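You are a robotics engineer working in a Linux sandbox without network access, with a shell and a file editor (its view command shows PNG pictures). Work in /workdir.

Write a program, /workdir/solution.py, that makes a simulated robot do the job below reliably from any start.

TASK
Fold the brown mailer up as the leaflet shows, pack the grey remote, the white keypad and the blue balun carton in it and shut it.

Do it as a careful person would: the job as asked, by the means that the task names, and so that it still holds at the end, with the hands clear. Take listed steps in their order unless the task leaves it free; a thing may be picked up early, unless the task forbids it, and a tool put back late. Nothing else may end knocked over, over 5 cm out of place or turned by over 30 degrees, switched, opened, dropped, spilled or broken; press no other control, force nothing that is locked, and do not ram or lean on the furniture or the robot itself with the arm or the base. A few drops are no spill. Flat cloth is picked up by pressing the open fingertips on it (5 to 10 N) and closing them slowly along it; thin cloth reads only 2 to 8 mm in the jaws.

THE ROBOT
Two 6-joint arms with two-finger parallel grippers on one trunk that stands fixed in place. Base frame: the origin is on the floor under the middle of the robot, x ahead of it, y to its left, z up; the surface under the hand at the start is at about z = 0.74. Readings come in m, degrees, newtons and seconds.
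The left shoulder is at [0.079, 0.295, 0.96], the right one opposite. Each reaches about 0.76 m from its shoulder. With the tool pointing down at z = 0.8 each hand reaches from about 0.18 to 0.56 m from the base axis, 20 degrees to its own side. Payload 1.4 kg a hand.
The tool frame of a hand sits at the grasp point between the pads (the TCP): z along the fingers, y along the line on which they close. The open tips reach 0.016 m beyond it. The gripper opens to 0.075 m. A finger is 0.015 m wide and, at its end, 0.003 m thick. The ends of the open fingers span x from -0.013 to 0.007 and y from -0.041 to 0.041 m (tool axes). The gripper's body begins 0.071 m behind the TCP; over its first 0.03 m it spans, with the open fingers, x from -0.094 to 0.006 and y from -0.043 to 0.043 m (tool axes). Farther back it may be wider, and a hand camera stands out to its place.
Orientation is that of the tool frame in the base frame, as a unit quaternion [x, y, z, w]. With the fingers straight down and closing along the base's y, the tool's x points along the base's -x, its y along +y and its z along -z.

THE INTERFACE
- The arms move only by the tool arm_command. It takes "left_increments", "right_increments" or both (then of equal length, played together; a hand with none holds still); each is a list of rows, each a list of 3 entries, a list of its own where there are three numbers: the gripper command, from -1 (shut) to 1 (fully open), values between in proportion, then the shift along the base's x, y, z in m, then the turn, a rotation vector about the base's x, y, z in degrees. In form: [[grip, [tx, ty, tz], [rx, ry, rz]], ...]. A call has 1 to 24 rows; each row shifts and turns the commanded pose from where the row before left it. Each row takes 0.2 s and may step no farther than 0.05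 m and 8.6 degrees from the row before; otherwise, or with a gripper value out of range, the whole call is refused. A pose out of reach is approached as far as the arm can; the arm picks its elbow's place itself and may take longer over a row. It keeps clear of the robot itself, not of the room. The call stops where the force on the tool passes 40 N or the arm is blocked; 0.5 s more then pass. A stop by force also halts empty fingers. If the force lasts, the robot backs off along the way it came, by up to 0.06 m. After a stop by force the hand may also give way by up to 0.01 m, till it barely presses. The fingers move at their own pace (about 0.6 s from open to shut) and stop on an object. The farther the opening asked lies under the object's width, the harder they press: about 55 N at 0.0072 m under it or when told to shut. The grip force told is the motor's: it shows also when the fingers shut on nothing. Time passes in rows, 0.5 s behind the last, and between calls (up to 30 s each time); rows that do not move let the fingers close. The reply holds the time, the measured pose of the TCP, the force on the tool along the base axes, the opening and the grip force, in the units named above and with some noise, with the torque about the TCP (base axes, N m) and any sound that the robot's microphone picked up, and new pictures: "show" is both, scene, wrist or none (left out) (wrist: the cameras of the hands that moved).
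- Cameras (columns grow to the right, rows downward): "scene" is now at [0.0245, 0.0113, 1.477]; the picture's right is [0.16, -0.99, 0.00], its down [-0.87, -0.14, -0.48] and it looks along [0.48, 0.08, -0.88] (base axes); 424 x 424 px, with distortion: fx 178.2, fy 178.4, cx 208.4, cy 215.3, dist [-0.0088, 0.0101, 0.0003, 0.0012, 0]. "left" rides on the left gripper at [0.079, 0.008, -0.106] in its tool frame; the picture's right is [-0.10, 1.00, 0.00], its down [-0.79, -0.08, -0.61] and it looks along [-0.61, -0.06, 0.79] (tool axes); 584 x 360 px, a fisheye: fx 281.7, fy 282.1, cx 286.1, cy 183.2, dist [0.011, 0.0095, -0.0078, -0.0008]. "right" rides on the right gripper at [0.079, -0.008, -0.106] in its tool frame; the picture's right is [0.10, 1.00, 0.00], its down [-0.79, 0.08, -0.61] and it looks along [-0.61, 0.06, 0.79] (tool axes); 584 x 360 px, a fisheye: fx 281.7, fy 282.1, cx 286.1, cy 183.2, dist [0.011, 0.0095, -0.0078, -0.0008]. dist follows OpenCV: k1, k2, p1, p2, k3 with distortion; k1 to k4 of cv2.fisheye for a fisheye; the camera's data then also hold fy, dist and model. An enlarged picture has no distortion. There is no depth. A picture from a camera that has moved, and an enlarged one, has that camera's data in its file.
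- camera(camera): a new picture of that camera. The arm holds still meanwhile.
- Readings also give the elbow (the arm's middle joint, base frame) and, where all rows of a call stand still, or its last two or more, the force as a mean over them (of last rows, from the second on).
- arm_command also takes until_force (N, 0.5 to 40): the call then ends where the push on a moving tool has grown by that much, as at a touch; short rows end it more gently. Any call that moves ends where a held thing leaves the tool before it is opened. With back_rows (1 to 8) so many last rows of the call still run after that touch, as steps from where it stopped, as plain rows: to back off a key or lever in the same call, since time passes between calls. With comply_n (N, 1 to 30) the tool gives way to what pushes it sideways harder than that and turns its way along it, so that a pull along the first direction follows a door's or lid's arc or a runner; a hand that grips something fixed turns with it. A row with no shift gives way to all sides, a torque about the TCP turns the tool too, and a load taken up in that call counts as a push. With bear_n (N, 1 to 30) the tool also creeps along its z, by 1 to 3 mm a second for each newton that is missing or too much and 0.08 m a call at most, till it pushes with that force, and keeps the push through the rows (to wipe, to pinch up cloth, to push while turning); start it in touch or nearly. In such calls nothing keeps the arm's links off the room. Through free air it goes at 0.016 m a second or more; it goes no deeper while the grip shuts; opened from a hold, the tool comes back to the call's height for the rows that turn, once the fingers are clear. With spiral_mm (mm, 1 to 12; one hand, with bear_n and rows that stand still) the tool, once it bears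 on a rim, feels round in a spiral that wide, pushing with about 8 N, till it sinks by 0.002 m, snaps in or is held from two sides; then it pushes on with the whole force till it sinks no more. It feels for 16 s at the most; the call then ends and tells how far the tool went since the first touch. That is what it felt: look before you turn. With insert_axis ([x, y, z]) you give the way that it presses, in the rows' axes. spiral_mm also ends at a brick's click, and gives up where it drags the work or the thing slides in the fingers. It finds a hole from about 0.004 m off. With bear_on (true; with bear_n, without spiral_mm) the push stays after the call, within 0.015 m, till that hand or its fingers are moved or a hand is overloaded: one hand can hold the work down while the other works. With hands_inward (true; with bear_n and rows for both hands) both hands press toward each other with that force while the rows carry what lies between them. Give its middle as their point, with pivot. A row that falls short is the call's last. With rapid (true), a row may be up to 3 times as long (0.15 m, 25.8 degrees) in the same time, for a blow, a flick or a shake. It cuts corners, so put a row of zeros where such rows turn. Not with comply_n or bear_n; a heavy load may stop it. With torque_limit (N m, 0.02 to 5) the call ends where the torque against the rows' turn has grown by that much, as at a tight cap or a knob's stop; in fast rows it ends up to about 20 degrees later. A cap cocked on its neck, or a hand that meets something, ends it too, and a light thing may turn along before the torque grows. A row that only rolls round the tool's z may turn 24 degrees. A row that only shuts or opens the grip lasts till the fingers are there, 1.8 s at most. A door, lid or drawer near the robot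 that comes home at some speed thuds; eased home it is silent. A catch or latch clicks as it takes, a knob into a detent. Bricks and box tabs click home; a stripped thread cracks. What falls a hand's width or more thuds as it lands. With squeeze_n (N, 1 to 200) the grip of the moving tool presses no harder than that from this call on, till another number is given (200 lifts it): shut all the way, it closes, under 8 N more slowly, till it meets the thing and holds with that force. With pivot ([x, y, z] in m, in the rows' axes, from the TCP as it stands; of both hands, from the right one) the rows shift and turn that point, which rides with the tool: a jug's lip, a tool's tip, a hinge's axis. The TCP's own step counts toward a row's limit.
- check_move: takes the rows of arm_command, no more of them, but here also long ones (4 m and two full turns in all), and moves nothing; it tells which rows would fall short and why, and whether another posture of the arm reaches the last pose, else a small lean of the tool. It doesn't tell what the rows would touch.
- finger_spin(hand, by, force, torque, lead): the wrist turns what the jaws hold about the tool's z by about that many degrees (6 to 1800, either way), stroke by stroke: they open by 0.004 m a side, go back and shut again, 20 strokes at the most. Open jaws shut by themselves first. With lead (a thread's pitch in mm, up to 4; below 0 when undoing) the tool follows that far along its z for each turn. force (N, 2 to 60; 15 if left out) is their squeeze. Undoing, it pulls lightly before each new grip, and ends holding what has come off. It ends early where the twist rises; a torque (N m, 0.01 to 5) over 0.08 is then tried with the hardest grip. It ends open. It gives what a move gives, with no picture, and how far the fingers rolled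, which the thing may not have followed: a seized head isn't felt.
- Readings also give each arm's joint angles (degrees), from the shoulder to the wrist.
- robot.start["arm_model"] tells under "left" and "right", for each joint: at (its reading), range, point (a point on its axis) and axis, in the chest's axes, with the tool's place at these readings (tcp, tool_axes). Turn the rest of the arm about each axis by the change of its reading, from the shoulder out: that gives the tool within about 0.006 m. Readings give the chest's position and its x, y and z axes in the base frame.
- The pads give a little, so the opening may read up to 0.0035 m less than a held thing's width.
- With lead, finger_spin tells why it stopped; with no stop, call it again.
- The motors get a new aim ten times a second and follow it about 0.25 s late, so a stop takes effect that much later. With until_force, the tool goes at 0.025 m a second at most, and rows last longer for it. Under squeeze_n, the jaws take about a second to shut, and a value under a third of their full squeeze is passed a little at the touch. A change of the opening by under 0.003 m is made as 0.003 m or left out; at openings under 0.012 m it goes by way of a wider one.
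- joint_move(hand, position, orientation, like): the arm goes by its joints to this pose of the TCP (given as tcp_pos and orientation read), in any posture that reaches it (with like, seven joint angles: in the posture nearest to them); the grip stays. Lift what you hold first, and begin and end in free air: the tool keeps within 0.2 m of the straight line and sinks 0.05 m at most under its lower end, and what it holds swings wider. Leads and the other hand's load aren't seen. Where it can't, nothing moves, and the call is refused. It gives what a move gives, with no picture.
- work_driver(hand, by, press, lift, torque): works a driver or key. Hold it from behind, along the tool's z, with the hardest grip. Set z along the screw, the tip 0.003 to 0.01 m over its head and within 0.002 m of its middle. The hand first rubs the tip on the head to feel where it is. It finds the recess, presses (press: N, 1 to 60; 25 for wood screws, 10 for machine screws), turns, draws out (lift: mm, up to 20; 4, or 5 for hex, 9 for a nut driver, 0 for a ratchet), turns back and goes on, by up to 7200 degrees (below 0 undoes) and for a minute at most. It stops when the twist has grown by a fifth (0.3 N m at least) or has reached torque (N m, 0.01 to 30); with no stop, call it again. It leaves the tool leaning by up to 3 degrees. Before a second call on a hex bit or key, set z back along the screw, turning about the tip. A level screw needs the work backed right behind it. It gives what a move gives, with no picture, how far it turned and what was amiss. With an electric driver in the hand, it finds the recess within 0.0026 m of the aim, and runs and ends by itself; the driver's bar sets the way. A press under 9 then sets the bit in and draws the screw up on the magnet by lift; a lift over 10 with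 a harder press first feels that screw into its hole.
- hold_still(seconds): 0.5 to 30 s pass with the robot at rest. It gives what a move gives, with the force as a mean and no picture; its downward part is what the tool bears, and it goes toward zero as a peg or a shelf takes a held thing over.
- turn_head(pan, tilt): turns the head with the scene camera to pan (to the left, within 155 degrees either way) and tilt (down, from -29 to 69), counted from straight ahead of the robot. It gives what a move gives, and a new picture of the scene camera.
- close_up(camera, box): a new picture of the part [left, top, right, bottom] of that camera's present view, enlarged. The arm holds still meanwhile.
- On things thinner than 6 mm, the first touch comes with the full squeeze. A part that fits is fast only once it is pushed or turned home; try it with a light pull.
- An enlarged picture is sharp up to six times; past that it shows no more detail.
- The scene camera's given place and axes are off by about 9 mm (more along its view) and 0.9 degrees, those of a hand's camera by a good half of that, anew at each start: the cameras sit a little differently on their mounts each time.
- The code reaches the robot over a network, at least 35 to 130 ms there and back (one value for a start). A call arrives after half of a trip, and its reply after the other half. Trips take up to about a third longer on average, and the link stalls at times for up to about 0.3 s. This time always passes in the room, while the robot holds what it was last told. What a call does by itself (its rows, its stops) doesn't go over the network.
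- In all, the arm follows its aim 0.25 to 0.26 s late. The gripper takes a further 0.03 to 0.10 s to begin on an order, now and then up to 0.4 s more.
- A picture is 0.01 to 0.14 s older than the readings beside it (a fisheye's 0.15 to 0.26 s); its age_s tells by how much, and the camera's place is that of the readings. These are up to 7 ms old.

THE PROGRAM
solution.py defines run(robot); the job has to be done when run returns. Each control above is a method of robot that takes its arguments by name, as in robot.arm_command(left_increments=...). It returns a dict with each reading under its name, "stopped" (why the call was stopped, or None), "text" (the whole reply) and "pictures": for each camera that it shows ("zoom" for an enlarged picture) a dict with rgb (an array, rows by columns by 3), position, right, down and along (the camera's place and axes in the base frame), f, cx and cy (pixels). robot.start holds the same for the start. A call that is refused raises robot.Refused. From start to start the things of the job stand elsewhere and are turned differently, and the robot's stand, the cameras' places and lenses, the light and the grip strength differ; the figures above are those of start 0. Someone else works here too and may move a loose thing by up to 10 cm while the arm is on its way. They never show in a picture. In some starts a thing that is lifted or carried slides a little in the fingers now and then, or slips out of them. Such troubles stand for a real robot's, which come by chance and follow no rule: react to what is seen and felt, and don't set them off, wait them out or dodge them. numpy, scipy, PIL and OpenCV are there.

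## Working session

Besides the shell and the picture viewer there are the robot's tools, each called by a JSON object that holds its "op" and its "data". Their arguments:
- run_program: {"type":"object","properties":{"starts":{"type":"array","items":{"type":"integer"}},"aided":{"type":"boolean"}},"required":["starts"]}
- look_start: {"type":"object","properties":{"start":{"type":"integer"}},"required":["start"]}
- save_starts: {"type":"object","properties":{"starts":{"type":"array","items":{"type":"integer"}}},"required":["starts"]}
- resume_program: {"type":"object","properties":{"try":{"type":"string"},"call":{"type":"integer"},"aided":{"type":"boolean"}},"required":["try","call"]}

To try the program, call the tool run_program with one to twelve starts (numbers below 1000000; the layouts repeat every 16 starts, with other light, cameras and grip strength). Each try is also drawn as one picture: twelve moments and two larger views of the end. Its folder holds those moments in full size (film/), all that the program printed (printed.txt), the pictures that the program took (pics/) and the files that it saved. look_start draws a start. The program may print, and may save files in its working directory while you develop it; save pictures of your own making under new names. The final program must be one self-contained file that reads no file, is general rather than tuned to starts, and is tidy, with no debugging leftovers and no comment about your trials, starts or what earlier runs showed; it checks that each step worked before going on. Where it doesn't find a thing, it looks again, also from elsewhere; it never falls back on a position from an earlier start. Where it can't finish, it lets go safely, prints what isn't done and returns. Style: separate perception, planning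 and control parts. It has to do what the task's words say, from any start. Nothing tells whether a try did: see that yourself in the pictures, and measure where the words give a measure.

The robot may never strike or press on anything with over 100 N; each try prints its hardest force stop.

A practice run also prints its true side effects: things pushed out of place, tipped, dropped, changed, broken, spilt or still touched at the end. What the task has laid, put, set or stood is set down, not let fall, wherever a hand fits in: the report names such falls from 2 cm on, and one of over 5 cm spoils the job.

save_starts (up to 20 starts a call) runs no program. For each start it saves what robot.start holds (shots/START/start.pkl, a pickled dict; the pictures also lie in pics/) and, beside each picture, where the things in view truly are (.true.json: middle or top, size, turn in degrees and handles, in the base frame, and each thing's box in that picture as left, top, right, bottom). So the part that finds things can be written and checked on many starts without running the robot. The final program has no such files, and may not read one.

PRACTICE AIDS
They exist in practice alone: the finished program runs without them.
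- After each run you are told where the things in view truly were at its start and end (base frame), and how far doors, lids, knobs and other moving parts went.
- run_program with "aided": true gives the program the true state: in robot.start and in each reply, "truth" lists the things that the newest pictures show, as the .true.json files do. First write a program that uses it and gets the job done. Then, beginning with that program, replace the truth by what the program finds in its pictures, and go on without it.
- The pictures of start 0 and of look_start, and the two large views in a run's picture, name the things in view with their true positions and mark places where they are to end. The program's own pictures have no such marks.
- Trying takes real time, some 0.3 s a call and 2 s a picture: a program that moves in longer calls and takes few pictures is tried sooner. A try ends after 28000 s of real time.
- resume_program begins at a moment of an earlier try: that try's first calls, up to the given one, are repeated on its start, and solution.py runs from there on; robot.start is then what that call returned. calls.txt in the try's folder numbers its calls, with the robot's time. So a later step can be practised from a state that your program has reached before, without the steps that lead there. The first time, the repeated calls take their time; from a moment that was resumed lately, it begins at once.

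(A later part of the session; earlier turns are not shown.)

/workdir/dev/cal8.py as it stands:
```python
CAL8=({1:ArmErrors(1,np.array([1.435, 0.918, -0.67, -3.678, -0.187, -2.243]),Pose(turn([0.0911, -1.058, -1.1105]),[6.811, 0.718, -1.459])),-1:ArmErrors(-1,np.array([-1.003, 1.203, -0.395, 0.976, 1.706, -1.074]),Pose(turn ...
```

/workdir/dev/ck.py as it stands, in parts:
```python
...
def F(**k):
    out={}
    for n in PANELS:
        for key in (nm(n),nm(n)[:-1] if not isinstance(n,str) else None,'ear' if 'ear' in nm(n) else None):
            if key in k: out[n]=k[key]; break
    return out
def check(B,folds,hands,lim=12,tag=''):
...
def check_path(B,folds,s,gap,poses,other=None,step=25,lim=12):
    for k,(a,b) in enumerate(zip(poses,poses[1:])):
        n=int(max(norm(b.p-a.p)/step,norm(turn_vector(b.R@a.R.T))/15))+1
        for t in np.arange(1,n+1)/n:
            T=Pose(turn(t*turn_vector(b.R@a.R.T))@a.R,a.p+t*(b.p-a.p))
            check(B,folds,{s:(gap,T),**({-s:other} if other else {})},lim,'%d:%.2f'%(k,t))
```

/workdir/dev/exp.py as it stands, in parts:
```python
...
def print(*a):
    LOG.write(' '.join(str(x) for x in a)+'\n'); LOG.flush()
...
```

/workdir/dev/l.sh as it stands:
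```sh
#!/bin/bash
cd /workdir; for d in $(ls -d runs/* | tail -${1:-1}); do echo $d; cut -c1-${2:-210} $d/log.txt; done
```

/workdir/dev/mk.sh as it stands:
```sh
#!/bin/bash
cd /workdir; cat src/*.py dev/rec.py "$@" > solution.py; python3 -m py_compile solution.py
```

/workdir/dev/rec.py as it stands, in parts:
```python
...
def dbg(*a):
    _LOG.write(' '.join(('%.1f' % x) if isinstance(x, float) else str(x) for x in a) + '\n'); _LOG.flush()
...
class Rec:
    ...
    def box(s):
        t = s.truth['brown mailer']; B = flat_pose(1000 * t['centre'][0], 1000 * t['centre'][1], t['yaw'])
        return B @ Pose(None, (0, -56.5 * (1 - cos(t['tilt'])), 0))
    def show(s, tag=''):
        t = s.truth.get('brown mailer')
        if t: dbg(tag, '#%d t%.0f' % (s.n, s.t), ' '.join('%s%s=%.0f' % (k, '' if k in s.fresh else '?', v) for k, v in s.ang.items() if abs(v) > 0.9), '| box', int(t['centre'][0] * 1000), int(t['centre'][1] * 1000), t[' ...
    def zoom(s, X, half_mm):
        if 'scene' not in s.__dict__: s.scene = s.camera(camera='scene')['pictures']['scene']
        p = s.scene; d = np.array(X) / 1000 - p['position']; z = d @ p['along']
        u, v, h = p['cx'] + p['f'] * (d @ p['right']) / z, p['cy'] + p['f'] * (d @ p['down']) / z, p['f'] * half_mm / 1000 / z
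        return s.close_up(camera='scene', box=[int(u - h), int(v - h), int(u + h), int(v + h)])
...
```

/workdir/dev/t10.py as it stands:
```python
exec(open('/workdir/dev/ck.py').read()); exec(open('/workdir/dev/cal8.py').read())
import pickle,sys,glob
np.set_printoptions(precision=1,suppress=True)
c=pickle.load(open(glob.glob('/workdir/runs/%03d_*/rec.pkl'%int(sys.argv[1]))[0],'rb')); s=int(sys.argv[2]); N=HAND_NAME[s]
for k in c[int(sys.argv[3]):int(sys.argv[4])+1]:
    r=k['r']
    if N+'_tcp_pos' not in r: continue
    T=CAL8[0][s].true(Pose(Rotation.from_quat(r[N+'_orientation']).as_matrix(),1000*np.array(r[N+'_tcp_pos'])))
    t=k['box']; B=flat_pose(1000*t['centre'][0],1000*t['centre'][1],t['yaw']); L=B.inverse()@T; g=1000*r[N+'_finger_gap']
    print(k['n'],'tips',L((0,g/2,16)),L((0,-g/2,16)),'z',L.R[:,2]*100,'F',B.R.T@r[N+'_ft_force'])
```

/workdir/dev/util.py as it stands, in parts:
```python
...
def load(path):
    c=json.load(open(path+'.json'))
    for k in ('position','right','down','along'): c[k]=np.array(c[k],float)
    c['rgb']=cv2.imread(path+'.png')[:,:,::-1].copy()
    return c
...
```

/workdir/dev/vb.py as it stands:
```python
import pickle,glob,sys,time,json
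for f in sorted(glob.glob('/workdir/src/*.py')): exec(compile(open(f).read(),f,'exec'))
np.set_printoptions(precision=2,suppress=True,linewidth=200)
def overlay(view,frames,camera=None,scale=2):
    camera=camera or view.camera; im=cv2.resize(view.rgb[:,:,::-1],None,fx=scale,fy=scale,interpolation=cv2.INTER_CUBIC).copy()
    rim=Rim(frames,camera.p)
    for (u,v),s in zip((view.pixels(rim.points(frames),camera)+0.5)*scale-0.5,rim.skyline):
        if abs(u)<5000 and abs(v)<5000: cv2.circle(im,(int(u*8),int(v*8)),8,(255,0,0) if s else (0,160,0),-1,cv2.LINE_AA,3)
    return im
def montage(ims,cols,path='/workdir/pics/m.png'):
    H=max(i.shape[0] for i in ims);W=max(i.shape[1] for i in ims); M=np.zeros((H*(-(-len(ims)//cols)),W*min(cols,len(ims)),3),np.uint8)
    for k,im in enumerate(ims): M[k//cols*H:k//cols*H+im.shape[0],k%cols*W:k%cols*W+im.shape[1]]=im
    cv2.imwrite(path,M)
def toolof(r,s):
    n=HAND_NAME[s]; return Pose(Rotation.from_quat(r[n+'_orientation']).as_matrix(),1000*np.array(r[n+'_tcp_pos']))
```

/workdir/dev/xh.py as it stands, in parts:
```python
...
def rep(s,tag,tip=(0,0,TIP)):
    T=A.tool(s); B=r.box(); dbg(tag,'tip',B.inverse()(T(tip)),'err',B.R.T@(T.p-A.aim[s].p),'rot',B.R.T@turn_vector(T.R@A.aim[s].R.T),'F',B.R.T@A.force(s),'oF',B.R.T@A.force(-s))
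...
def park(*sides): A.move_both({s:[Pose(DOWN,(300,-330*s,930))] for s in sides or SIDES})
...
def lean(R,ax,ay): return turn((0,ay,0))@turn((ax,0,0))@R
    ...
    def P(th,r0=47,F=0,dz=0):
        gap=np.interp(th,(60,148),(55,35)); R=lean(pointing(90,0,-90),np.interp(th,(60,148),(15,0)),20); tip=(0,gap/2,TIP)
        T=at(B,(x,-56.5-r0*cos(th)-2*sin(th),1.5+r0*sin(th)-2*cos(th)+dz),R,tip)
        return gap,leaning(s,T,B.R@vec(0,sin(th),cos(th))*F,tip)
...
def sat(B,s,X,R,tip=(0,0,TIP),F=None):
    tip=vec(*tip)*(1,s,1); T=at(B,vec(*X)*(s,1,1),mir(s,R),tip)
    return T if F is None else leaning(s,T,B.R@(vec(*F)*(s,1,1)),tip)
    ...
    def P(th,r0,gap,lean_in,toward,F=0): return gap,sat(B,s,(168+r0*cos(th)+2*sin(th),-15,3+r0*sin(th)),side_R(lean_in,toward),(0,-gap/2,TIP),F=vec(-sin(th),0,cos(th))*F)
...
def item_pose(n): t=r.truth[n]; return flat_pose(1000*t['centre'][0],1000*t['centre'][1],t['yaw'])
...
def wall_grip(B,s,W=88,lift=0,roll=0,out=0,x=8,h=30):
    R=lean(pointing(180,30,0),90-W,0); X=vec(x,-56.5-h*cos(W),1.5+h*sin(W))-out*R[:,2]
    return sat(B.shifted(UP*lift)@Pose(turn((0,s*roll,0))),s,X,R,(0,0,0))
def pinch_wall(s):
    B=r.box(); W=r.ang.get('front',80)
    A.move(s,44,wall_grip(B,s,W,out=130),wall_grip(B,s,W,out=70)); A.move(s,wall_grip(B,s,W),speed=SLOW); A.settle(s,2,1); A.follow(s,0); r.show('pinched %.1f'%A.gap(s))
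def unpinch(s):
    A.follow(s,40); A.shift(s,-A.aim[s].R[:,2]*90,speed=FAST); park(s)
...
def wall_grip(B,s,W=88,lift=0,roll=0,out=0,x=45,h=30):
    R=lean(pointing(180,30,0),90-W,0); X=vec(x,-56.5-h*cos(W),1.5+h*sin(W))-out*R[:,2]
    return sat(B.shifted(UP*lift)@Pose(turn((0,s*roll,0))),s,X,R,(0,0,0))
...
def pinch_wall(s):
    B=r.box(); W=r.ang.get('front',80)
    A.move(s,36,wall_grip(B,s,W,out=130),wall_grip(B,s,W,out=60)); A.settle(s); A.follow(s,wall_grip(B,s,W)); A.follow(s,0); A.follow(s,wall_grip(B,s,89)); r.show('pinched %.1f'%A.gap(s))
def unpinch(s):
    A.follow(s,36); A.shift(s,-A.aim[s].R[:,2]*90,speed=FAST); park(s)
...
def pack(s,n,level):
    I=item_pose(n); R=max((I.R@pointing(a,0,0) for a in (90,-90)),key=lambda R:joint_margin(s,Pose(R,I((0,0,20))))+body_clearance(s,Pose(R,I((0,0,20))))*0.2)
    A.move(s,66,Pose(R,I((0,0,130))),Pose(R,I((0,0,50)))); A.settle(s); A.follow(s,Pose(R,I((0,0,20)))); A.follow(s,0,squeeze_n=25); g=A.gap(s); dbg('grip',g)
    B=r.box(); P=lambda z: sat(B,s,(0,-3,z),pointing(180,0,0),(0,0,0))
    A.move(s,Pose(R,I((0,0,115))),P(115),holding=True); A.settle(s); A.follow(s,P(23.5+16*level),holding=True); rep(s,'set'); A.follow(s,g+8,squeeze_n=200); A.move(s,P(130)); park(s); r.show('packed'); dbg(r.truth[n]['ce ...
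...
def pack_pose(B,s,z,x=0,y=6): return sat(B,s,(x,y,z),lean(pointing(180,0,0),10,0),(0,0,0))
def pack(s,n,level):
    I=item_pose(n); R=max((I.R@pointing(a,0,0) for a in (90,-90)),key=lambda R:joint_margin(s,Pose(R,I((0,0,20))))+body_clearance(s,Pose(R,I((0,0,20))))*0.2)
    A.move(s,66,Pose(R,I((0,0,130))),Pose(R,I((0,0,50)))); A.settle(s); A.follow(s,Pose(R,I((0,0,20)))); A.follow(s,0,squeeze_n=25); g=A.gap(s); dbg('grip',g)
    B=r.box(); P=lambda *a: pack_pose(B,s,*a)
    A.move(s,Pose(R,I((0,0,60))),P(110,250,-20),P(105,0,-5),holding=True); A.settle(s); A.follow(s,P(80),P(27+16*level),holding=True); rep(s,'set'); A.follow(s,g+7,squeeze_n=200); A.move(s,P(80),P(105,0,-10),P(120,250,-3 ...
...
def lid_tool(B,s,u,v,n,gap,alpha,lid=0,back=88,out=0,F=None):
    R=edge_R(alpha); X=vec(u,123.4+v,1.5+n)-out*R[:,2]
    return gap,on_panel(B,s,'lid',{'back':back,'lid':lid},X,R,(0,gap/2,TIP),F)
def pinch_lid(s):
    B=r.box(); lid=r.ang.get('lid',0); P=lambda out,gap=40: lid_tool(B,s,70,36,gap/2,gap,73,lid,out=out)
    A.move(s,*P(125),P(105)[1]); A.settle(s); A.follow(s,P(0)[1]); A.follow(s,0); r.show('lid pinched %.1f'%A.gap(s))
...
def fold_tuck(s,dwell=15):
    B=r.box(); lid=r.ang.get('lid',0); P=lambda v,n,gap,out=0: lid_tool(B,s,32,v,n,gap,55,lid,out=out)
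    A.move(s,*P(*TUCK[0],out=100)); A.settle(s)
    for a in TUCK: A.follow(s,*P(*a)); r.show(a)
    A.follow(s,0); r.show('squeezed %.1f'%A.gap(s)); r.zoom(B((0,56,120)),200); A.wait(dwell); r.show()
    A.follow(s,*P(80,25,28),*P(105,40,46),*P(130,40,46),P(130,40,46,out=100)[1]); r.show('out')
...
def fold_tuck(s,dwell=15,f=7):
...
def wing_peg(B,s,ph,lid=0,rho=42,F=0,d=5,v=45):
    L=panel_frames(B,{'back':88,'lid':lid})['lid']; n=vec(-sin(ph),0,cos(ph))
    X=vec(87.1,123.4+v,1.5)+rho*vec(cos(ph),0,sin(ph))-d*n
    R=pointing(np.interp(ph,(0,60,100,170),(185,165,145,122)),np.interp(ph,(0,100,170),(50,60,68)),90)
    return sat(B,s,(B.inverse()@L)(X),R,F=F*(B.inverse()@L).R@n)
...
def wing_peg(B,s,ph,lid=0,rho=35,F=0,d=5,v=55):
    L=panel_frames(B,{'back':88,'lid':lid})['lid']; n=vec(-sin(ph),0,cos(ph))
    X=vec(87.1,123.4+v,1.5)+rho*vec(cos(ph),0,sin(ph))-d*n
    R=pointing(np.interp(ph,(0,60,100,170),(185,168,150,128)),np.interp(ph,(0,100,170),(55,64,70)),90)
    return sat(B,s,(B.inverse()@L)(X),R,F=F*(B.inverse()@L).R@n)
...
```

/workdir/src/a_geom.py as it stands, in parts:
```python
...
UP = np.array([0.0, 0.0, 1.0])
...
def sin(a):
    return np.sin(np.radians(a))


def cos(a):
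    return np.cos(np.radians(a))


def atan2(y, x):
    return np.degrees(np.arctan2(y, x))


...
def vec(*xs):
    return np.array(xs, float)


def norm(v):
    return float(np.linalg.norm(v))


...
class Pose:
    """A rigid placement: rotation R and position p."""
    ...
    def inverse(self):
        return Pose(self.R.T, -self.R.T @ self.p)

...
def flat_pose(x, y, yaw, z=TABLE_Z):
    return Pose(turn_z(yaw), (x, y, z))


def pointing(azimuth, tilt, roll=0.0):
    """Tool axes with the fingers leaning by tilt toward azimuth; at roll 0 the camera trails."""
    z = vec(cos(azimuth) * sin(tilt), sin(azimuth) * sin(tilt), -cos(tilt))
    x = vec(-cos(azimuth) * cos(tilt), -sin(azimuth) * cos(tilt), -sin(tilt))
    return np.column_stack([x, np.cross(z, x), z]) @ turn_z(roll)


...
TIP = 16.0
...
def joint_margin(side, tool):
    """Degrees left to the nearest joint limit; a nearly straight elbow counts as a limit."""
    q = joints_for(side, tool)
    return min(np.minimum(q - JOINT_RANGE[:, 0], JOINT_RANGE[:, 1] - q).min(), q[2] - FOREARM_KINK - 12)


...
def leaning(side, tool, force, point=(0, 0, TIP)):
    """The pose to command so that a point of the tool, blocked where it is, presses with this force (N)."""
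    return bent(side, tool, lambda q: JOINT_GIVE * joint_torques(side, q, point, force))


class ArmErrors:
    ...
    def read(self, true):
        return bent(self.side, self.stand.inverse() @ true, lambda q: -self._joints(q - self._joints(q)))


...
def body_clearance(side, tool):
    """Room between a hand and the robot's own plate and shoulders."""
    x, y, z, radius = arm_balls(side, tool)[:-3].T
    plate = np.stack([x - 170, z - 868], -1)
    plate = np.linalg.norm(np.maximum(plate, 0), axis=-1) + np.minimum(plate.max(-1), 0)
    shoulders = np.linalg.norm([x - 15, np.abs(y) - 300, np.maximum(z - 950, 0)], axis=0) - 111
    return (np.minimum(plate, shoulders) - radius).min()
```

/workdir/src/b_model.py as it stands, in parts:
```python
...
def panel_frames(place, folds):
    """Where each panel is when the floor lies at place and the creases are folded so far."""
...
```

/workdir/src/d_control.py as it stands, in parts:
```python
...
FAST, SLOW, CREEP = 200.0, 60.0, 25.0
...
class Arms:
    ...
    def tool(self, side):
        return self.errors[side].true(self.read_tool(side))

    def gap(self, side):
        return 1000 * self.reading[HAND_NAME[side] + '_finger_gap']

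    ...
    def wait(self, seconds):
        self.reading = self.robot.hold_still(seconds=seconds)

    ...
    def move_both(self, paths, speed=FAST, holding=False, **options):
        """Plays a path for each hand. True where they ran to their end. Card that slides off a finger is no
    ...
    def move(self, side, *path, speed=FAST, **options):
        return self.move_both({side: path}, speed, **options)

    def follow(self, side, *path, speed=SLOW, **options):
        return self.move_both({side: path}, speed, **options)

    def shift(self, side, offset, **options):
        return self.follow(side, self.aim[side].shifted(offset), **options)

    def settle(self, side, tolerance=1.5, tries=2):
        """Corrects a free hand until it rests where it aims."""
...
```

```bash
cd /workdir; cat >> dev/xh.py <<'E'
def fold_wing(s,dwell=4):
    B=r.box(); P=lambda *a,**k: wing_peg(B,s,*a,**k); H=A.aim[-s]
    A.move(s,0,P(20,rho=130),P(-15,rho=90)); A.settle(s); A.move(s,P(-10,d=12))
    A.follow(s,*[P(ph,F=3.5) for ph in range(15,121,15)],speed=80); r.show(120)
    A.move_both({s:[P(135,F=4),P(150,F=5),P(165,F=6),P(175,F=6)],-s:[leaning(-s,H,-3*B.R[:,1])]},speed=SLOW); r.show(175)
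    rep(s,'end'); A.wait(dwell); r.show()
    A.move_both({s:[P(150),P(120),P(95),P(75),P(60),P(60,rho=85)],-s:[H]},speed=100); r.show('out')
def lid_peg(B,s,a,F=0,down=0,v=92,d=3,x=10,tilt=30):
    n=vec(0,-cos(a),-sin(a)); X=vec(x,58,68.4)+v*vec(0,-sin(a),cos(a))-d*n
    return sat(B,s,X,lean(pointing(180,tilt,0),np.interp(a,(0,90),(-5,10)),0),F=F*n-down*UP)
E
cat > dev/t9.py <<'E'
exec(open('/workdir/dev/ck.py').read()); exec(open('/workdir/dev/xh.py').read())
base=dict(front=88,back=88,ear=90,outer=90,top=88,inner=92,tuck=104,wing=95)
s=1; B=flat_pose(385,-10,-90)
check(B,F(**base),{s:(0,lid_peg(B,s,0,d=20,v=135)),-s:(2,wall_grip(B,-s))})
for a in (0,15,30,60,90):
    check(B,F(**base,lid=a),{s:(0,lid_peg(B,s,a)),-s:(2,wall_grip(B,-s))},tag=a)
E
python3 dev/t9.py; cat > dev/x5.py <<'E'
def body():
    A.opening[-1]=0; park(1); r.show('start'); H=A.aim[-1]; A.follow(-1,flat_pose(385,-10,-90)@r.box().inverse()@H); unpinch(-1); r.show('free')
    pack(-1,'grey remote',0); pack(1,'white keypad',1); pack(1,'blue balun carton',2)
    pinch_lid(-1); fold_tuck(1,10)
    A.follow(-1,40); A.shift(-1,-A.aim[-1].R[:,2]*105); park(); r.show('tuck done')
    pinch_wall(1); fold_wing(-1); park(-1); unpinch(1); r.show('free')
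    pinch_wall(-1); fold_wing(1); park(1); r.show('wings done'); unpinch(-1); r.show('free'); r.zoom(r.box()((0,56,100)),200)
E
dev/mk.sh dev/cal8.py dev/xh.py dev/x5.py
```

```text
 | R q[ 28  48  42  78  62 -57] | L q[ 38  27 127  -1  62 -45] tip/front:-0 finger/front:-0 | arms 93 (wrist,tip)
0 | R q[ 29  41  64  63  62 -56] tip/lid:-1 tip/tuck:-1 finger/lid:-1 finger/tuck:-0 | L q[ 38  27 127  -1  62 -45] tip/front:-0 finger/front:-0 | arms 71 (wrist,rail)
15 | R q[ 32  33  78  54  64 -54] tip/lid:-1 tip/tuck:-0 finger/lid:2 finger/tuck:2 | L q[ 38  27 127  -1  62 -45] tip/front:-0 finger/front:-0 rail/tuck:0 rail/wingL:6 motor/tuck:10 | arms 49 (wrist,rail)
30 | R q[ 34  27  89  46  65 -52] tip/lid:-1 tip/tuck:0 finger/lid:1 finger/tuck:1 | L q[ 38  27 127  -1  62 -45] tip/front:-0 finger/front:-0 finger/tuck:-0 rail/tuck:-0 rail/wingL:-0 motor/tuck:-1 | arms 31 (wrist,rail)
60 | R q[ 38  20 109  29  70 -49] tip/lid:-1 | L q[ 38  27 127  -1  62 -45] tip/front:-0 finger/front:-0 finger/lid:4 finger/tuck:-1 finger/wingL:1 rail/lid:-0 rail/tuck:-1 rail/wingL:0 motor/lid:0 motor/tuck:0 | arms 1 (wrist,finger)
90 | R q[ 41  20 121  11  74 -48] tip/lid:-1 | L q[ 38  27 127  -1  62 -45] tip/front:-0 tip/tuck:3 finger/front:-0 finger/lid:-1 finger/tuck:-1 | arms 1 (finger,finger)
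```

{"op": "resume_program", "data": {"try": "069_start8", "call": 298, "aided": true}}

```text
start 8: the program ran to its end; ended at 726 s after 109 calls; force stops 2, the hardest at 55 N; side effects: blue balun carton was let fall 4 cm into its place; picture: runs/078_start8/film.png
truly, at the start (base frame, m): brown mailer middle [0.404, -0.056, 0.741], turned -81.0 degrees; grey remote middle [0.433, 0.285, 0.748], turned -63.0 degrees; brown mailer inside top [0.408, -0.055, 0.743], turned -81.0 degrees; white keypad middle [0.31, -0.368, 0.748], turned 151.0 degrees; blue balun carton middle [0.486, -0.356, 0.748], turned 136.0 degrees; brown mailer left front ear middle [0.298, 0.049, 0.741], turned to -0.0 degrees (shut 90.0, open 0.0); brown mailer right front ear middle [0.334, -0.188, 0.741], turned to -0.0 degrees (shut 90.0, open 0.0); brown mailer left outer wall middle [0.384, 0.075, 0.741], turned to -0.0 degrees (shut 90.0, open 0.0); brown mailer left wall top middle [0.378, 0.111, 0.741], turned to 0.0 degrees (shut 90.0, open 0.0); brown mailer front wall middle [0.315, -0.069, 0.741], turned to 0.0 degrees (shut 90.0, open 0.0); brown mailer right wall top middle [0.429, -0.223, 0.741], turned to 0.0 degrees (shut 90.0, open 0.0); brown mailer right inner wall middle [0.435, -0.259, 0.741], turned to 0.0 degrees (shut 90.0, open 0.0); brown mailer left inner wall middle [0.372, 0.147, 0.741], turned to 0.0 degrees (shut 90.0, open 0.0); brown mailer right outer wall middle [0.424, -0.186, 0.741], turned to -0.0 degrees (shut 90.0, open 0.0); brown mailer left back ear middle [0.473, 0.076, 0.741], turned to 0.0 degrees (shut 90.0, open 0.0); brown mailer right back ear middle [0.509, -0.161, 0.741], turned to 0.0 degrees (shut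 90.0, open 0.0)
truly, at the end (base frame, m): brown mailer middle [0.334, -0.223, 0.798], turned -58.0 degrees; grey remote middle [0.391, -0.007, 0.748], turned 179.0 degrees; brown mailer inside top [0.336, -0.222, 0.794], turned -58.0 degrees; white keypad middle [0.31, -0.368, 0.748], turned 151.0 degrees; blue balun carton middle [0.294, -0.246, 0.748], turned -148.0 degrees; brown mailer front wall middle [0.362, -0.205, 0.854], turned to 89.9 degrees (shut 90.0, open 0.0); brown mailer right inner wall middle [0.412, -0.281, 0.798], turned to 89.7 degrees (shut 90.0, open 0.0); brown mailer right outer wall middle [0.416, -0.288, 0.798], turned to 89.6 degrees (shut 90.0, open 0.0); brown mailer right back ear middle [0.412, -0.286, 0.767], turned to 89.5 degrees (shut 90.0, open 0.0); brown mailer left front ear middle [0.31, -0.125, 0.829], turned to 89.5 degrees (shut 90.0, open 0.0); brown mailer back wall middle [0.363, -0.205, 0.742], turned to 90.2 degrees (shut 90.0, open 0.0); brown mailer left inner wall middle [0.314, -0.128, 0.798], turned to 85.5 degrees (shut 90.0, open 0.0); brown mailer left outer wall middle [0.31, -0.121, 0.798], turned to 89.6 degrees (shut 90.0, open 0.0); brown mailer left wall top middle [0.34, -0.107, 0.798], turned to 93.9 degrees (shut 90.0, open 0.0); brown mailer right lid wing middle [0.495, -0.253, 0.76], turned to 0.2 degrees (shut 90.0, open 0.0); brown mailer lid middle [0.435, -0.159, 0.759], turned to 18.9 degrees (shut 90.0, open 0.0)
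truly, parts that move: brown mailer left front ear turns from 90 (shut) to 0 (open) degrees: -0 at the start, -0 to 89.5 on the way, 89.5 at the end; brown mailer right front ear turns from 90 (shut) to 0 (open) degrees: -0 at the start, -0 to 89.5 on the way, 89.5 at the end; brown mailer left outer wall turns from 90 (shut) to 0 (open) degrees: -0 at the start, -0 to 89.6 on the way, 89.6 at the end; brown mailer left wall top turns from 90 (shut) to 0 (open) degrees: 0 at the start, 0 to 94 on the way, 93.9 at the end; brown mailer front wall turns from 90 (shut) to 0 (open) degrees: 0 at the start, 0 to 89.9 on the way, 89.9 at the end; brown mailer right wall top turns from 90 (shut) to 0 (open) degrees: 0 at the start, 0 to 89.7 on the way, 89.7 at the end; brown mailer right inner wall turns from 90 (shut) to 0 (open) degrees: 0 at the start, 0 to 91.3 on the way, 89.7 at the end; brown mailer left inner wall turns from 90 (shut) to 0 (open) degrees: 0 at the start, 0 to 94.6 on the way, 85.5 at the end
```

```bash
cd /workdir; dev/l.sh | sed -E 's/(fear|bear|outer|inner|top)[LR]\??=[0-9]+ //g' | grep -v '^ tip'
```

```text
runs/078_start8
start #2 t540 front=89 back=89 lid=2 wingL=6 | box 417 -14 -90.0 tilt 2
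free #6 t547 front?=89 back?=89 lid?=2 wingL=6 tuck=-1 | box 383 -11 -90.0 
grip 41.4
set tip [-185.6  211.5   13.4] err [-0.7  0.7  2.2] rot [-0.1  0.5  0.2] F [-1.1  0.4  1.7] oF [-0.5 -0.8  0.2]
packed #20 t572 front=89 wingR=2 back=90 lid?=24 wingL?=4 tuck?=-1 | box 330 -248 -63.0 tilt 90
[0.391, -0.007, 0.748] 179.0
  STOP 21 stopped in row 11 (right hand): the force on the tool passed its limit at 40 N (the readin
  STOP 26 stopped in row 5 (right hand): the force on the tool passed its limit at 55 N (the reading
grip 0.0
  NOTE 28 right hand out of reach, approached as far as the arm can : row 7 (row 7: joint 6 at its end (1 is at the shoulder); short by 0.004 m and 2.0 degrees)
set tip [ 7.6 12.3 28.6] err [-2.3 -1.3  1.4] rot [-0.9  0.3  1.8] F [ 0.3 -0.1  1.8] oF [ 0.2 -0.4  0.8]
  NOTE 32 right hand out of reach, approached as far as the arm can : row 4 (row 4: joint 6 at its end (1 is at the shoulder); short by 0.028 m and 1.0 degrees)
packed #33 t599 front=90 back=90 lid?=19 wingL?=4 tuck?=-1 | box 334 -223 -58.0 tilt 90
[0.31, -0.368, 0.748] 151.0
grip 48.6
  NOTE 38 right hand out of reach, approached as far as the arm can : row 10 (row 10: joint 6 at its end (1 is at the shoulder); short by 0.012 m and 6.0 degrees)
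set tip [ 0.9  8.3 46.7] err [ 0.9 -0.6  3.5] rot [ 0.2 -0.2  1. ] F [0.9 1.  2.2] oF [ 0.8 -0.4 -0.4]
packed #43 t620 front=90 back=90 lid?=19 wingL?=4 tuck?=-1 | box 334 -223 -58.0 tilt 90
[0.294, -0.246, 0.748] -148.0
  NOTE 44 left hand out of reach, approached as far as the arm can : row 14 (row 14: the arm would meet the robot's body; short by 0.009 m and 2.0 degrees)
  NOTE 46 left hand out of reach, approached as far as the arm can : row 1 (row 1: the arm would meet the robot's body; short by 0.01 m and 2.0 degrees)
  NOTE 48 left hand out of reach, approached as far as the arm can : row 1 (row 1: the arm would meet the robot's body; short by 0.007 m and 1.0 degrees)
lid pinched 0.0 #50 t629 front=90 back=90 lid?=19 wingL=6 tuck?=-1 | box 334 -223 -58.0 tilt 90
5 #54 t634 front=90 back=90 lid?=19 wingL=6 tuck?=-1 | box 334 -223 -58.0 tilt 90
25 #55 t635 front=90 back=90 lid?=19 wingL=6 tuck?=-1 | box 334 -223 -58.0 tilt 90
50 #56 t636 front=90 back=90 lid?=19 wingL=6 tuck?=-1 | box 334 -223 -58.0 tilt 90
75 #57 t637 front=90 back=90 lid?=19 wingL=6 tuck?=-1 | box 334 -223 -58.0 tilt 90
100 #58 t638 front=90 back=90 lid?=19 wingL=6 tuck?=-1 | box 334 -223 -58.0 tilt 90
120 #59 t639 front=90 back=90 lid?=19 wingL=6 tuck?=-1 | box 334 -223 -58.0 tilt 90
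138 #60 t640 front=90 back=90 lid?=19 wingL=6 tuck?=-1 | box 334 -223 -58.0 tilt 90
 #61 t641 front=90 back=90 lid?=19 wingL=6 tuck?=-1 | box 334 -223 -58.0 tilt 90
squeezed 0.0 #62 t642 front=90 back=90 lid?=19 wingL=6 tuck?=-1 | box 334 -223 -58.0 tilt 90
 #65 t653 front=90 back=90 lid?=19 wingL?=6 tuck?=-1 | box 334 -223 -58.0 tilt 90
out #66 t654 front=90 back=90 lid?=19 wingL?=6 tuck?=-1 | box 334 -223 -58.0 tilt 90
tuck done #69 t659 front=90 back=90 lid?=19 wingL?=6 tuck?=-1 | box 334 -223 -58.0 tilt 90
pinched 0.0 #74 t664 front=90 back=90 lid?=19 wingL?=6 tuck?=-1 | box 334 -223 -58.0 tilt 90
120 #80 t675 front=90 back=90 lid?=19 wingL?=6 tuck?=-1 | box 334 -223 -58.0 tilt 90
175 #81 t676 front=90 back=90 lid?=19 wingL?=6 tuck?=-1 | box 334 -223 -58.0 tilt 90
end tip [-83.9  29.  128.7] err [0. 0. 0.] rot [0. 0. 0.] F [-4.3  1.6  3.1] oF [ 2.8  3.1 -2. ]
 #82 t680 front=90 back=90 lid?=19 wingL?=6 tuck?=-1 | box 334 -223 -58.0 tilt 90
out #83 t681 front=90 back=90 lid?=19 wingL?=6 tuck?=-1 | box 334 -223 -58.0 tilt 90
free #87 t692 front=90 back=90 lid?=19 wingL?=6 tuck?=-1 | box 334 -223 -58.0 tilt 90
pinched 0.0 #94 t702 front=90 back=90 lid?=19 wingL?=6 tuck?=-1 | box 334 -223 -58.0 tilt 90
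120 #101 t709 front=90 back=90 lid?=19 wingL?=6 tuck?=-1 | box 334 -223 -58.0 tilt 90
175 #102 t710 front=90 back=90 lid?=19 wingL?=6 tuck?=-1 | box 334 -223 -58.0 tilt 90
end tip [116.   -7.1 152.5] err [0. 0. 0.] rot [0. 0. 0.] F [-0.7  0.6  1.6] oF [-6.6  3.   1.5]
 #103 t714 front=90 back=90 lid?=19 wingL?=6 tuck?=-1 | box 334 -223 -58.0 tilt 90
out #104 t717 front=90 back=90 lid?=19 wingL?=6 tuck?=-1 | box 334 -223 -58.0 tilt 90
wings done #105 t720 front=90 back=90 lid?=19 wingL?=6 tuck?=-1 | box 334 -223 -58.0 tilt 90
free #108 t726 front=90 back=90 lid?=19 wingL?=6 tuck?=-1 | box 334 -223 -58.0 tilt 90
```

```bash
cd /workdir; python3 - <<'E'
import pickle
c=pickle.load(open('runs/078_start8/rec.pkl','rb'))
for k in c[5:20]:
    r=k['r']; print(k['n'],k['name'],r.get('time_s'),r.get('left_tcp_pos'),r.get('left_joint angles'),k['box']['centre'],k['box']['yaw'],k['box']['tilt'])
E
```

```text
5 arm_command 543.6 [0.3227, 0.0298, 0.8505] [40.7, 15.8, 0.0, 119.5, 20.9, 68.0, -45.0] [0.383, -0.011, 0.741] -90.0 0
6 arm_command 547.0 [0.3002, 0.3293, 0.9284] [-7.2, 3.4, 0.0, 112.8, 62.9, 87.9, -6.9] [0.383, -0.011, 0.741] -90.0 0
7 arm_command 549.2 [0.4375, 0.1961, 0.7903] [10.2, 43.8, 0.0, 88.7, 47.6, 87.4, 39.9] [0.383, -0.011, 0.741] -90.0 0
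8 hold_still 550.2 [0.4431, 0.1949, 0.7889] [10.2, 43.9, 0.0, 88.7, 46.1, 87.4, 40.0] [0.383, -0.011, 0.741] -90.0 0
9 arm_command 551.0 [0.4454, 0.1948, 0.7913] [10.4, 44.5, 0.0, 86.9, 47.9, 88.2, 40.7] [0.383, -0.011, 0.741] -90.0 0
10 hold_still 552.0 [0.4435, 0.1955, 0.7916] [10.4, 44.6, 0.0, 86.8, 48.4, 88.4, 40.9] [0.383, -0.011, 0.741] -90.0 0
11 arm_command 552.8 [0.4446, 0.1947, 0.7898] [10.3, 44.4, 0.0, 87.5, 47.3, 87.9, 40.7] [0.383, -0.011, 0.741] -90.0 0
12 arm_command 554.0 [0.4444, 0.1942, 0.7613] [10.3, 47.4, 0.0, 89.4, 42.0, 87.8, 40.7] [0.383, -0.011, 0.741] -90.0 0
13 arm_command 555.9 [0.446, 0.1947, 0.7602] [10.2, 47.7, 0.0, 89.2, 41.7, 87.6, 40.6] [0.383, -0.011, 0.741] -90.0 0
14 arm_command 561.3 [0.375, 0.0203, 0.8463] [47.3, 37.0, 0.0, 86.4, 48.1, 94.3, -42.3] [0.354, -0.177, 0.741] -70.0 0
15 arm_command 562.1 [0.3764, -0.0153, 0.8462] [50.3, 43.5, 0.0, 75.4, 53.1, 94.8, -39.2] [0.357, -0.211, 0.741] -70.0 0
16 hold_still 563.2 [0.3734, -0.0138, 0.8459] [50.4, 43.7, 0.0, 75.1, 54.0, 94.8, -38.7] [0.357, -0.211, 0.741] -70.0 0
17 arm_command 565.3 [0.385, -0.0128, 0.7704] [49.3, 51.8, 0.0, 78.6, 42.4, 95.1, -39.6] [0.315, -0.254, 0.794] -64.0 68
18 arm_command 566.6 [0.3855, -0.0137, 0.7693] [49.4, 51.9, 0.0, 78.7, 41.9, 95.1, -39.6] [0.315, -0.255, 0.793] -64.0 69
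19 arm_command 569.2 [0.351, 0.2362, 0.859] [21.0, 7.0, 0.0, 126.2, 37.2, 91.5, -67.1] [0.33, -0.248, 0.798] -63.0 90
```

```bash
cd /workdir; cat > dev/t9.py <<'E'
exec(open('/workdir/dev/ck.py').read()); exec(open('/workdir/dev/xh.py').read())
base=dict(front=88,back=88,ear=90,outer=90,top=88,inner=92)
for bx in (383,410):
  s=-1; B=flat_pose(bx,-11,-90); P=lambda *a: pack_pose(B,s,*a); I=flat_pose(444,196,-61)
  R=max((I.R@pointing(a,0,0) for a in (90,-90)),key=lambda R:joint_margin(s,Pose(R,I((0,0,20))))+body_clearance(s,Pose(R,I((0,0,20))))*0.2)
  print(bx); check_path(B,F(**base),s,41,[Pose(R,I((0,0,60))),P(110,250,-20),P(105,0,-5),P(80),P(27)],step=60,lim=25)
E
python3 dev/t9.py
```

```text
383
0:0.12 | L q[12 42 88 50 91 27] rail/wingL:23
0:0.25 | L q[14 39 91 48 93 13]
0:0.38 | L q[16 35 96 46 94  0] rail/wingL:19
0:0.50 | L q[ 17  31 101  44  94 -13] rail/wingL:3
0:0.62 | L q[ 19  27 107  41  95 -27] rail/wingL:13
0:0.75 | L q[ 20  22 113  39  95 -41]
0:0.88 | L q[ 21  16 119  37  94 -55]
0:1.00 | L q[ 21  10 125  35  94 -69]
1:0.20 | L q[ 29  15 119  37  95 -61]
1:0.40 | L q[ 36  21 111  39  96 -54]
1:0.60 | L q[ 42  28 101  43  97 -48]
1:0.80 | L q[ 47  36  89  48  97 -44]
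1:1.00 | L q[ 51  45  74  55  98 -40]
2:1.00 | L q[ 50  48  74  52  98 -41] rail/lid:25 rail/wingR:25 wrist/tuck:17
3:1.00 | L q[ 50  53  77  43  98 -41] tip/floor:4 rail/front:23 rail/lid:23 rail/frontearR:23 rail/wingR:23 rail/outerR:21 rail/topR:20 rail/innerR:21 wrist/lid:14 wrist/tuck:11 wrist/wingR:16
410
0:0.12 | L q[12 42 87 50 91 27]
0:0.25 | L q[14 40 89 49 93 13]
0:0.38 | L q[15 37 92 48 93  0] rail/wingL:14
0:0.50 | L q[ 17  34  97  46  94 -14] rail/wingL:2
0:0.62 | L q[ 18  30 102  43  95 -28] rail/wingL:19
0:0.75 | L q[ 19  25 108  41  95 -42]
0:0.88 | L q[ 19  20 113  38  94 -56]
0:1.00 | L q[ 19  15 119  36  93 -71]
1:0.20 | L q[ 27  20 113  38  95 -63]
1:0.40 | L q[ 34  25 105  41  96 -57]
1:0.60 | L q[ 39  32  95  45  96 -51]
1:0.80 | L q[ 44  40  83  51  97 -46]
1:1.00 | L q[ 48  49  66  58  97 -42]
2:1.00 | L q[ 47  53  66  55  97 -43] rail/lid:25 rail/wingR:25 wrist/tuck:14
3:1.00 | L q[ 47  57  70  46  97 -43] tip/floor:4 rail/front:23 rail/lid:23 rail/frontearR:23 rail/wingR:23 rail/outerR:21 rail/topR:20 rail/innerR:21 wrist/lid:12 wrist/tuck:9 wrist/wingR:15
```

```bash
cd /workdir; cat >> dev/xh.py <<'E'
def pack_pose(B,s,z,x=0,y=6): return sat(B,s,(x,y,z),lean(pointing(180,0,0),14,0),(0,0,0))
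def pack(s,n,level):
    I=item_pose(n); R=max((I.R@pointing(a,0,0) for a in (90,-90)),key=lambda R:joint_margin(s,Pose(R,I((0,0,20))))+body_clearance(s,Pose(R,I((0,0,20))))*0.2)
    A.move(s,66,Pose(R,A.aim[s].p),Pose(R,I((0,0,130))),Pose(R,I((0,0,50)))); A.settle(s); A.follow(s,Pose(R,I((0,0,20)))); A.follow(s,0,squeeze_n=25); g=A.gap(s); dbg('grip',g)
    B=r.box(); P=lambda *a: pack_pose(B,s,*a)
    A.move(s,Pose(R,I((0,0,60))),Pose(R,P(130,300,-20).p),P(130,300,-20),P(112,0,-15),holding=True); A.settle(s); A.follow(s,P(80),P(27+16*level),holding=True); rep(s,'set'); A.follow(s,g+7,squeeze_n=200); A.move(s,P(80),P(105,0,-15),P(130,300,-30)); park(s); r.show('packed'); dbg(r.truth[n]['centre'],r.truth[n]['yaw'])
    assert r.truth['brown mailer']['tilt']<5
E
dev/mk.sh dev/cal8.py dev/xh.py dev/x5.py
```

```text
(no output)
```

{"op": "resume_program", "data": {"try": "069_start8", "call": 298, "aided": true}}

```text
start 8: the program ran to its end; ended at 748 s after 114 calls; force stops 0; side effects: none; picture: runs/079_start8/film.png
truly, at the start (base frame, m): brown mailer middle [0.404, -0.056, 0.741], turned -81.0 degrees; grey remote middle [0.433, 0.285, 0.748], turned -63.0 degrees; brown mailer inside top [0.408, -0.055, 0.743], turned -81.0 degrees; white keypad middle [0.31, -0.368, 0.748], turned 151.0 degrees; blue balun carton middle [0.486, -0.356, 0.748], turned 136.0 degrees; brown mailer left front ear middle [0.298, 0.049, 0.741], turned to -0.0 degrees (shut 90.0, open 0.0); brown mailer right front ear middle [0.334, -0.188, 0.741], turned to -0.0 degrees (shut 90.0, open 0.0); brown mailer left outer wall middle [0.384, 0.075, 0.741], turned to -0.0 degrees (shut 90.0, open 0.0); brown mailer left wall top middle [0.378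, 0.111, 0.741], turned to 0.0 degrees (shut 90.0, open 0.0); brown mailer front wall middle [0.315, -0.069, 0.741], turned to 0.0 degrees (shut 90.0, open 0.0); brown mailer right wall top middle [0.429, -0.223, 0.741], turned to 0.0 degrees (shut 90.0, open 0.0); brown mailer right inner wall middle [0.435, -0.259, 0.741], turned to 0.0 degrees (shut 90.0, open 0.0); brown mailer left inner wall middle [0.372, 0.147, 0.741], turned to 0.0 degrees (shut 90.0, open 0.0); brown mailer right outer wall middle [0.424, -0.186, 0.741], turned to -0.0 degrees (shut 90.0, open 0.0); brown mailer left back ear middle [0.473, 0.076, 0.741], turned to 0.0 degrees (shut 90.0, open 0.0); brown mailer right back ear middle [0.509, -0.161, 0.741], turned to 0.0 degrees (shut 90.0, open 0.0)
truly, at the end (base frame, m): brown mailer middle [0.374, -0.018, 0.741], turned -94.0 degrees; grey remote middle [0.383, -0.017, 0.751], turned 177.0 degrees; brown mailer inside top [0.378, -0.019, 0.743], turned -94.0 degrees; white keypad middle [0.377, -0.018, 0.767], turned 176.0 degrees; blue balun carton middle [0.38, -0.017, 0.783], turned 177.0 degrees; brown mailer right lid wing middle [0.403, -0.107, 0.864], turned to 92.2 degrees (shut 90.0, open 0.0); brown mailer right wall top middle [0.367, -0.113, 0.809], turned to 88.6 degrees (shut 90.0, open 0.0); brown mailer right outer wall middle [0.367, -0.117, 0.775], turned to 89.6 degrees (shut 90.0, open 0.0); brown mailer right inner wall middle [0.368, -0.11, 0.776], turned to 90.8 degrees (shut 90.0, open 0.0); brown mailer right back ear middle [0.399, -0.115, 0.774], turned to 89.5 degrees (shut 90.0, open 0.0); brown mailer left wall top middle [0.38, 0.077, 0.809], turned to 83.8 degrees (shut 90.0, open 0.0); brown mailer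 left lid wing middle [0.414, 0.064, 0.864], turned to 95.3 degrees (shut 90.0, open 0.0); brown mailer left outer wall middle [0.38, 0.08, 0.775], turned to 89.6 degrees (shut 90.0, open 0.0); brown mailer left inner wall middle [0.38, 0.073, 0.776], turned to 95.5 degrees (shut 90.0, open 0.0); brown mailer left back ear middle [0.412, 0.074, 0.774], turned to 89.5 degrees (shut 90.0, open 0.0); brown mailer tuck flap middle [0.431, -0.022, 0.948], turned to 10.6 degrees (shut 90.0, open 0.0)
truly, parts that move: brown mailer left front ear turns from 90 (shut) to 0 (open) degrees: -0 at the start, -0 to -0 on the way, -0 at the end; brown mailer right front ear turns from 90 (shut) to 0 (open) degrees: -0 at the start, -0 to 89.5 on the way, 89.5 at the end; brown mailer left outer wall turns from 90 (shut) to 0 (open) degrees: -0 at the start, -0 to 89.6 on the way, 89.6 at the end; brown mailer left wall top turns from 90 (shut) to 0 (open) degrees: 0 at the start, 0 to 84.8 on the way, 83.8 at the end; brown mailer front wall turns from 90 (shut) to 0 (open) degrees: 0 at the start, 0 to 89.8 on the way, 89.5 at the end; brown mailer right wall top turns from 90 (shut) to 0 (open) degrees: 0 at the start, 0 to 88.6 on the way, 88.6 at the end; brown mailer right inner wall turns from 90 (shut) to 0 (open) degrees: 0 at the start, 0 to 91.3 on the way, 90.8 at the end; brown mailer left inner wall turns from 90 (shut) to 0 (open) degrees: 0 at the start, 0 to 95.5 on the way, 95.5 at the end
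```

```bash
cd /workdir; dev/l.sh | sed -E 's/(fear|bear|outer|inner|top|front|back)[LR]?\??=[0-9]+ //g' | grep -v '^ tip'
```

```text
runs/079_start8
start #2 t540 lid=2 wingL=6 | box 417 -14 -90.0 tilt 2
free #6 t547 lid?=2 wingL=6 tuck=-1 | box 382 -11 -90.0 
grip 41.4
set tip [ 0.8  9.8 13.7] err [ 0.8 -0.1  2.2] rot [0.1 0.3 0.1] F [-1.2 -1.7  2.2] oF [ 0.1 -0.5  0.1]
packed #21 t576 lid?=1 wingL=6 tuck=-1 | box 381 -13 -90.0 
[0.392, -0.011, 0.751] 180.0
grip 41.3
set tip [ 0.3  8.8 28. ] err [ 0.3 -0.9  0.5] rot [-0.5 -0.  -0.1] F [-0.4 -1.2  2.3] oF [ 0.2 -2.  -0.5]
packed #33 t600 lid?=1 wingL=6 tuck=-1 | box 381 -13 -90.0 
[0.388, -0.013, 0.767] 180.0
grip 48.6
set tip [ 1.4  9.1 42.1] err [ 1.4 -0.8 -1.4] rot [ 0.  -0.2  0.2] F [ 1.6 -1.5  3.3] oF [ 0.2 -1.1 -0.1]
packed #47 t625 lid?=1 wingL=6 tuck=-1 | box 381 -13 -90.0 
[0.389, -0.012, 0.783] -180.0
lid pinched 2.2 #53 t636 wingL=4 tuck=-1 | box 382 -16 -91.0 
5 #59 t646 wingL=4 tuck=11 | box 384 -16 -91.0 
25 #60 t647 lid=1 wingL=5 tuck=17 | box 385 -16 -92.0 
50 #61 t648 lid=2 wingL=5 tuck=22 | box 385 -16 -92.0 
75 #62 t648 lid=3 wingL=5 tuck=26 | box 384 -15 -93.0 
100 #63 t650 lid=3 wingL=5 tuck=29 | box 383 -15 -93.0 
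120 #64 t650 lid=2 wingL=5 tuck=33 | box 383 -15 -94.0 
138 #65 t652 lid=3 wingL=5 tuck=38 | box 383 -15 -94.0 
 #66 t653 lid=2 wingL=5 tuck=26 | box 383 -16 -94.0 
squeezed 0.0 #67 t654 lid=2 wingL=6 tuck=28 | box 380 -16 -94.0 
 #70 t665 lid=2 wingL=6 tuck=28 | box 380 -16 -95.0 
out #71 t668 wingL=4 tuck=15 | box 370 -18 -93.0 
tuck done #74 t676 wingL=4 tuck=15 | box 370 -18 -93.0 
pinched 1.9 #79 t684 wingL?=4 tuck?=15 | box 370 -18 -93.0 
120 #86 t694 wingL=118 tuck?=15 | box 369 -18 -94.0 
175 #87 t695 lid=-4 wingL=164 tuck?=15 | box 370 -19 -94.0 
end tip [-55.8  54.5 121.8] err [ 4.9 -6.3 -5. ] rot [-1.  -0.2 -1.1] F [-2.4 -3.7  4.2] oF [-0.4  5.8  2. ]
 #88 t700 lid=-5 wingL=164 tuck=11 | box 370 -19 -94.0 
out #89 t703 lid?=-5 wingL=95 tuck?=11 | box 372 -19 -94.0 
free #93 t711 wingL=95 tuck=11 | box 372 -19 -94.0 
pinched 1.9 #100 t722 wingL=95 tuck?=11 | box 372 -19 -94.0 
120 #106 t730 wingR=115 wingL?=95 tuck?=11 | box 372 -19 -94.0 
175 #107 t732 wingR=159 lid=-7 wingL?=95 tuck=11 | box 373 -18 -93.0 
end tip [ 58.   56.1 123. ] err [-2.5 -3.8 -3.9] rot [-0.4 -0.   1.3] F [ 2.3 -3.5  4.8] oF [-1.1 -0.2  3.6]
 #108 t736 wingR=159 lid=-7 wingL?=95 tuck=11 | box 373 -18 -93.0 
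out #109 t739 wingR=92 lid?=-7 wingL?=95 tuck?=11 | box 373 -18 -94.0 
wings done #110 t742 wingR?=92 lid=-2 wingL=95 tuck?=11 | box 374 -18 -94.0 
free #113 t748 wingR=92 lid?=-1 wingL=95 tuck=11 | box 374 -18 -94.0 
```

```bash
cd /workdir; python3 dev/t10.py 079 1 59 65 | cut -c1-130; cat >> dev/xh.py <<'E'
def fold_tuck(s,dwell=10,f=8,rho=48):
    B=r.box(); lid=r.ang.get('lid',0); L=panel_frames(B,{'back':88,'lid':lid})['lid']; H=A.aim[-s]; H0=A.tool(-s)
    P=lambda v,n,gap,out=0,F=None,al=50: lid_tool(B,s,25,v,n,gap,al,lid,out=out,F=F)
    A.move(s,*P(109+rho,-14,56,out=90,al=60)); A.settle(s); A.follow(s,*P(109+rho,-8,56))
    th=-5
    for k in range(16):
        goal=min(th+18,138); v,n=109.4+rho*cos(goal)+2*sin(goal),rho*sin(goal)-2*cos(goal); F=f*vec(0,-sin(goal),cos(goal))
        g,T=P(v,n,56 if goal<100 else n+6,F=F)
        A.move_both({s:[g,T],-s:[leaning(-s,H,-L.R[:,2]*f*max(cos(goal),0),H.inverse()(T((0,0,TIP))))]},speed=SLOW)
        X=L.inverse()(A.tool(s)((0,s*g/2,TIP))); th=atan2(X[2],X[1]-232.8); f=np.clip(f+0.2*(goal-th),3,16); r.show('%.0f %.0f r%.0f f%.1f'%(goal,th,norm(X[1:]-(232.8,1.5)),f))
        if th>130: break
    A.follow(s,*P(66,20,22)); r.show(); A.follow(s,*P(66,3,0)); r.show('squeezed %.1f'%A.gap(s)); A.wait(dwell); r.show()
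    A.follow(s,*P(70,32,36),*P(105,44,50),*P(135,44,50),P(135,44,50,out=90,al=60)[1]); r.show('out')
E
cat > dev/x5.py <<'E'
def body():
    A.opening[-1]=0; fold_tuck(1,10)
    A.follow(-1,40); A.shift(-1,-A.aim[-1].R[:,2]*105); park(); r.show('tuck done'); assert r.ang['tuck']>95
    pinch_wall(1); fold_wing(-1); park(-1); unpinch(1); r.show('free')
    pinch_wall(-1); fold_wing(1); park(1); r.show('wings done'); unpinch(-1); r.show('free'); r.zoom(r.box()((0,56,100)),200)
E
dev/mk.sh dev/cal8.py dev/xh.py dev/x5.py
```

```text
59 tips [ 23.6  57.4 220.1] [ 23.7 106.7 217.3] z [-77.8  -3.3 -62.8] F [ 0.6  5.1 -0.6]
60 tips [ 22.6  47.1 218.5] [ 21.8  96.5 217. ] z [-77.7  -3.2 -62.9] F [ 1.4 10.4  3.8]
61 tips [ 21.3  42.2 210.1] [ 20.3  91.5 210.8] z [-78.3  -0.6 -62.3] F [1.3 9.5 6. ]
62 tips [ 21.2  42.1 198.3] [ 19.7  86.8 201.2] z [-78.5   1.3 -62. ] F [0.4 8.  8.1]
63 tips [ 20.7  48.9 182. ] [ 19.1  96.  186.8] z [-78.7   3.7 -61.6] F [-0.   4.5 11.5]
64 tips [ 17.7  53.6 168.5] [ 15.4  97.1 173.2] z [-79.5   2.4 -60.6] F [-1.4  3.3 10.8]
65 tips [ 17.5  61.1 155.2] [ 15.5 104.1 161.2] z [-79.7   4.7 -60.2] F [ 0.4  4.1 16.4]
```

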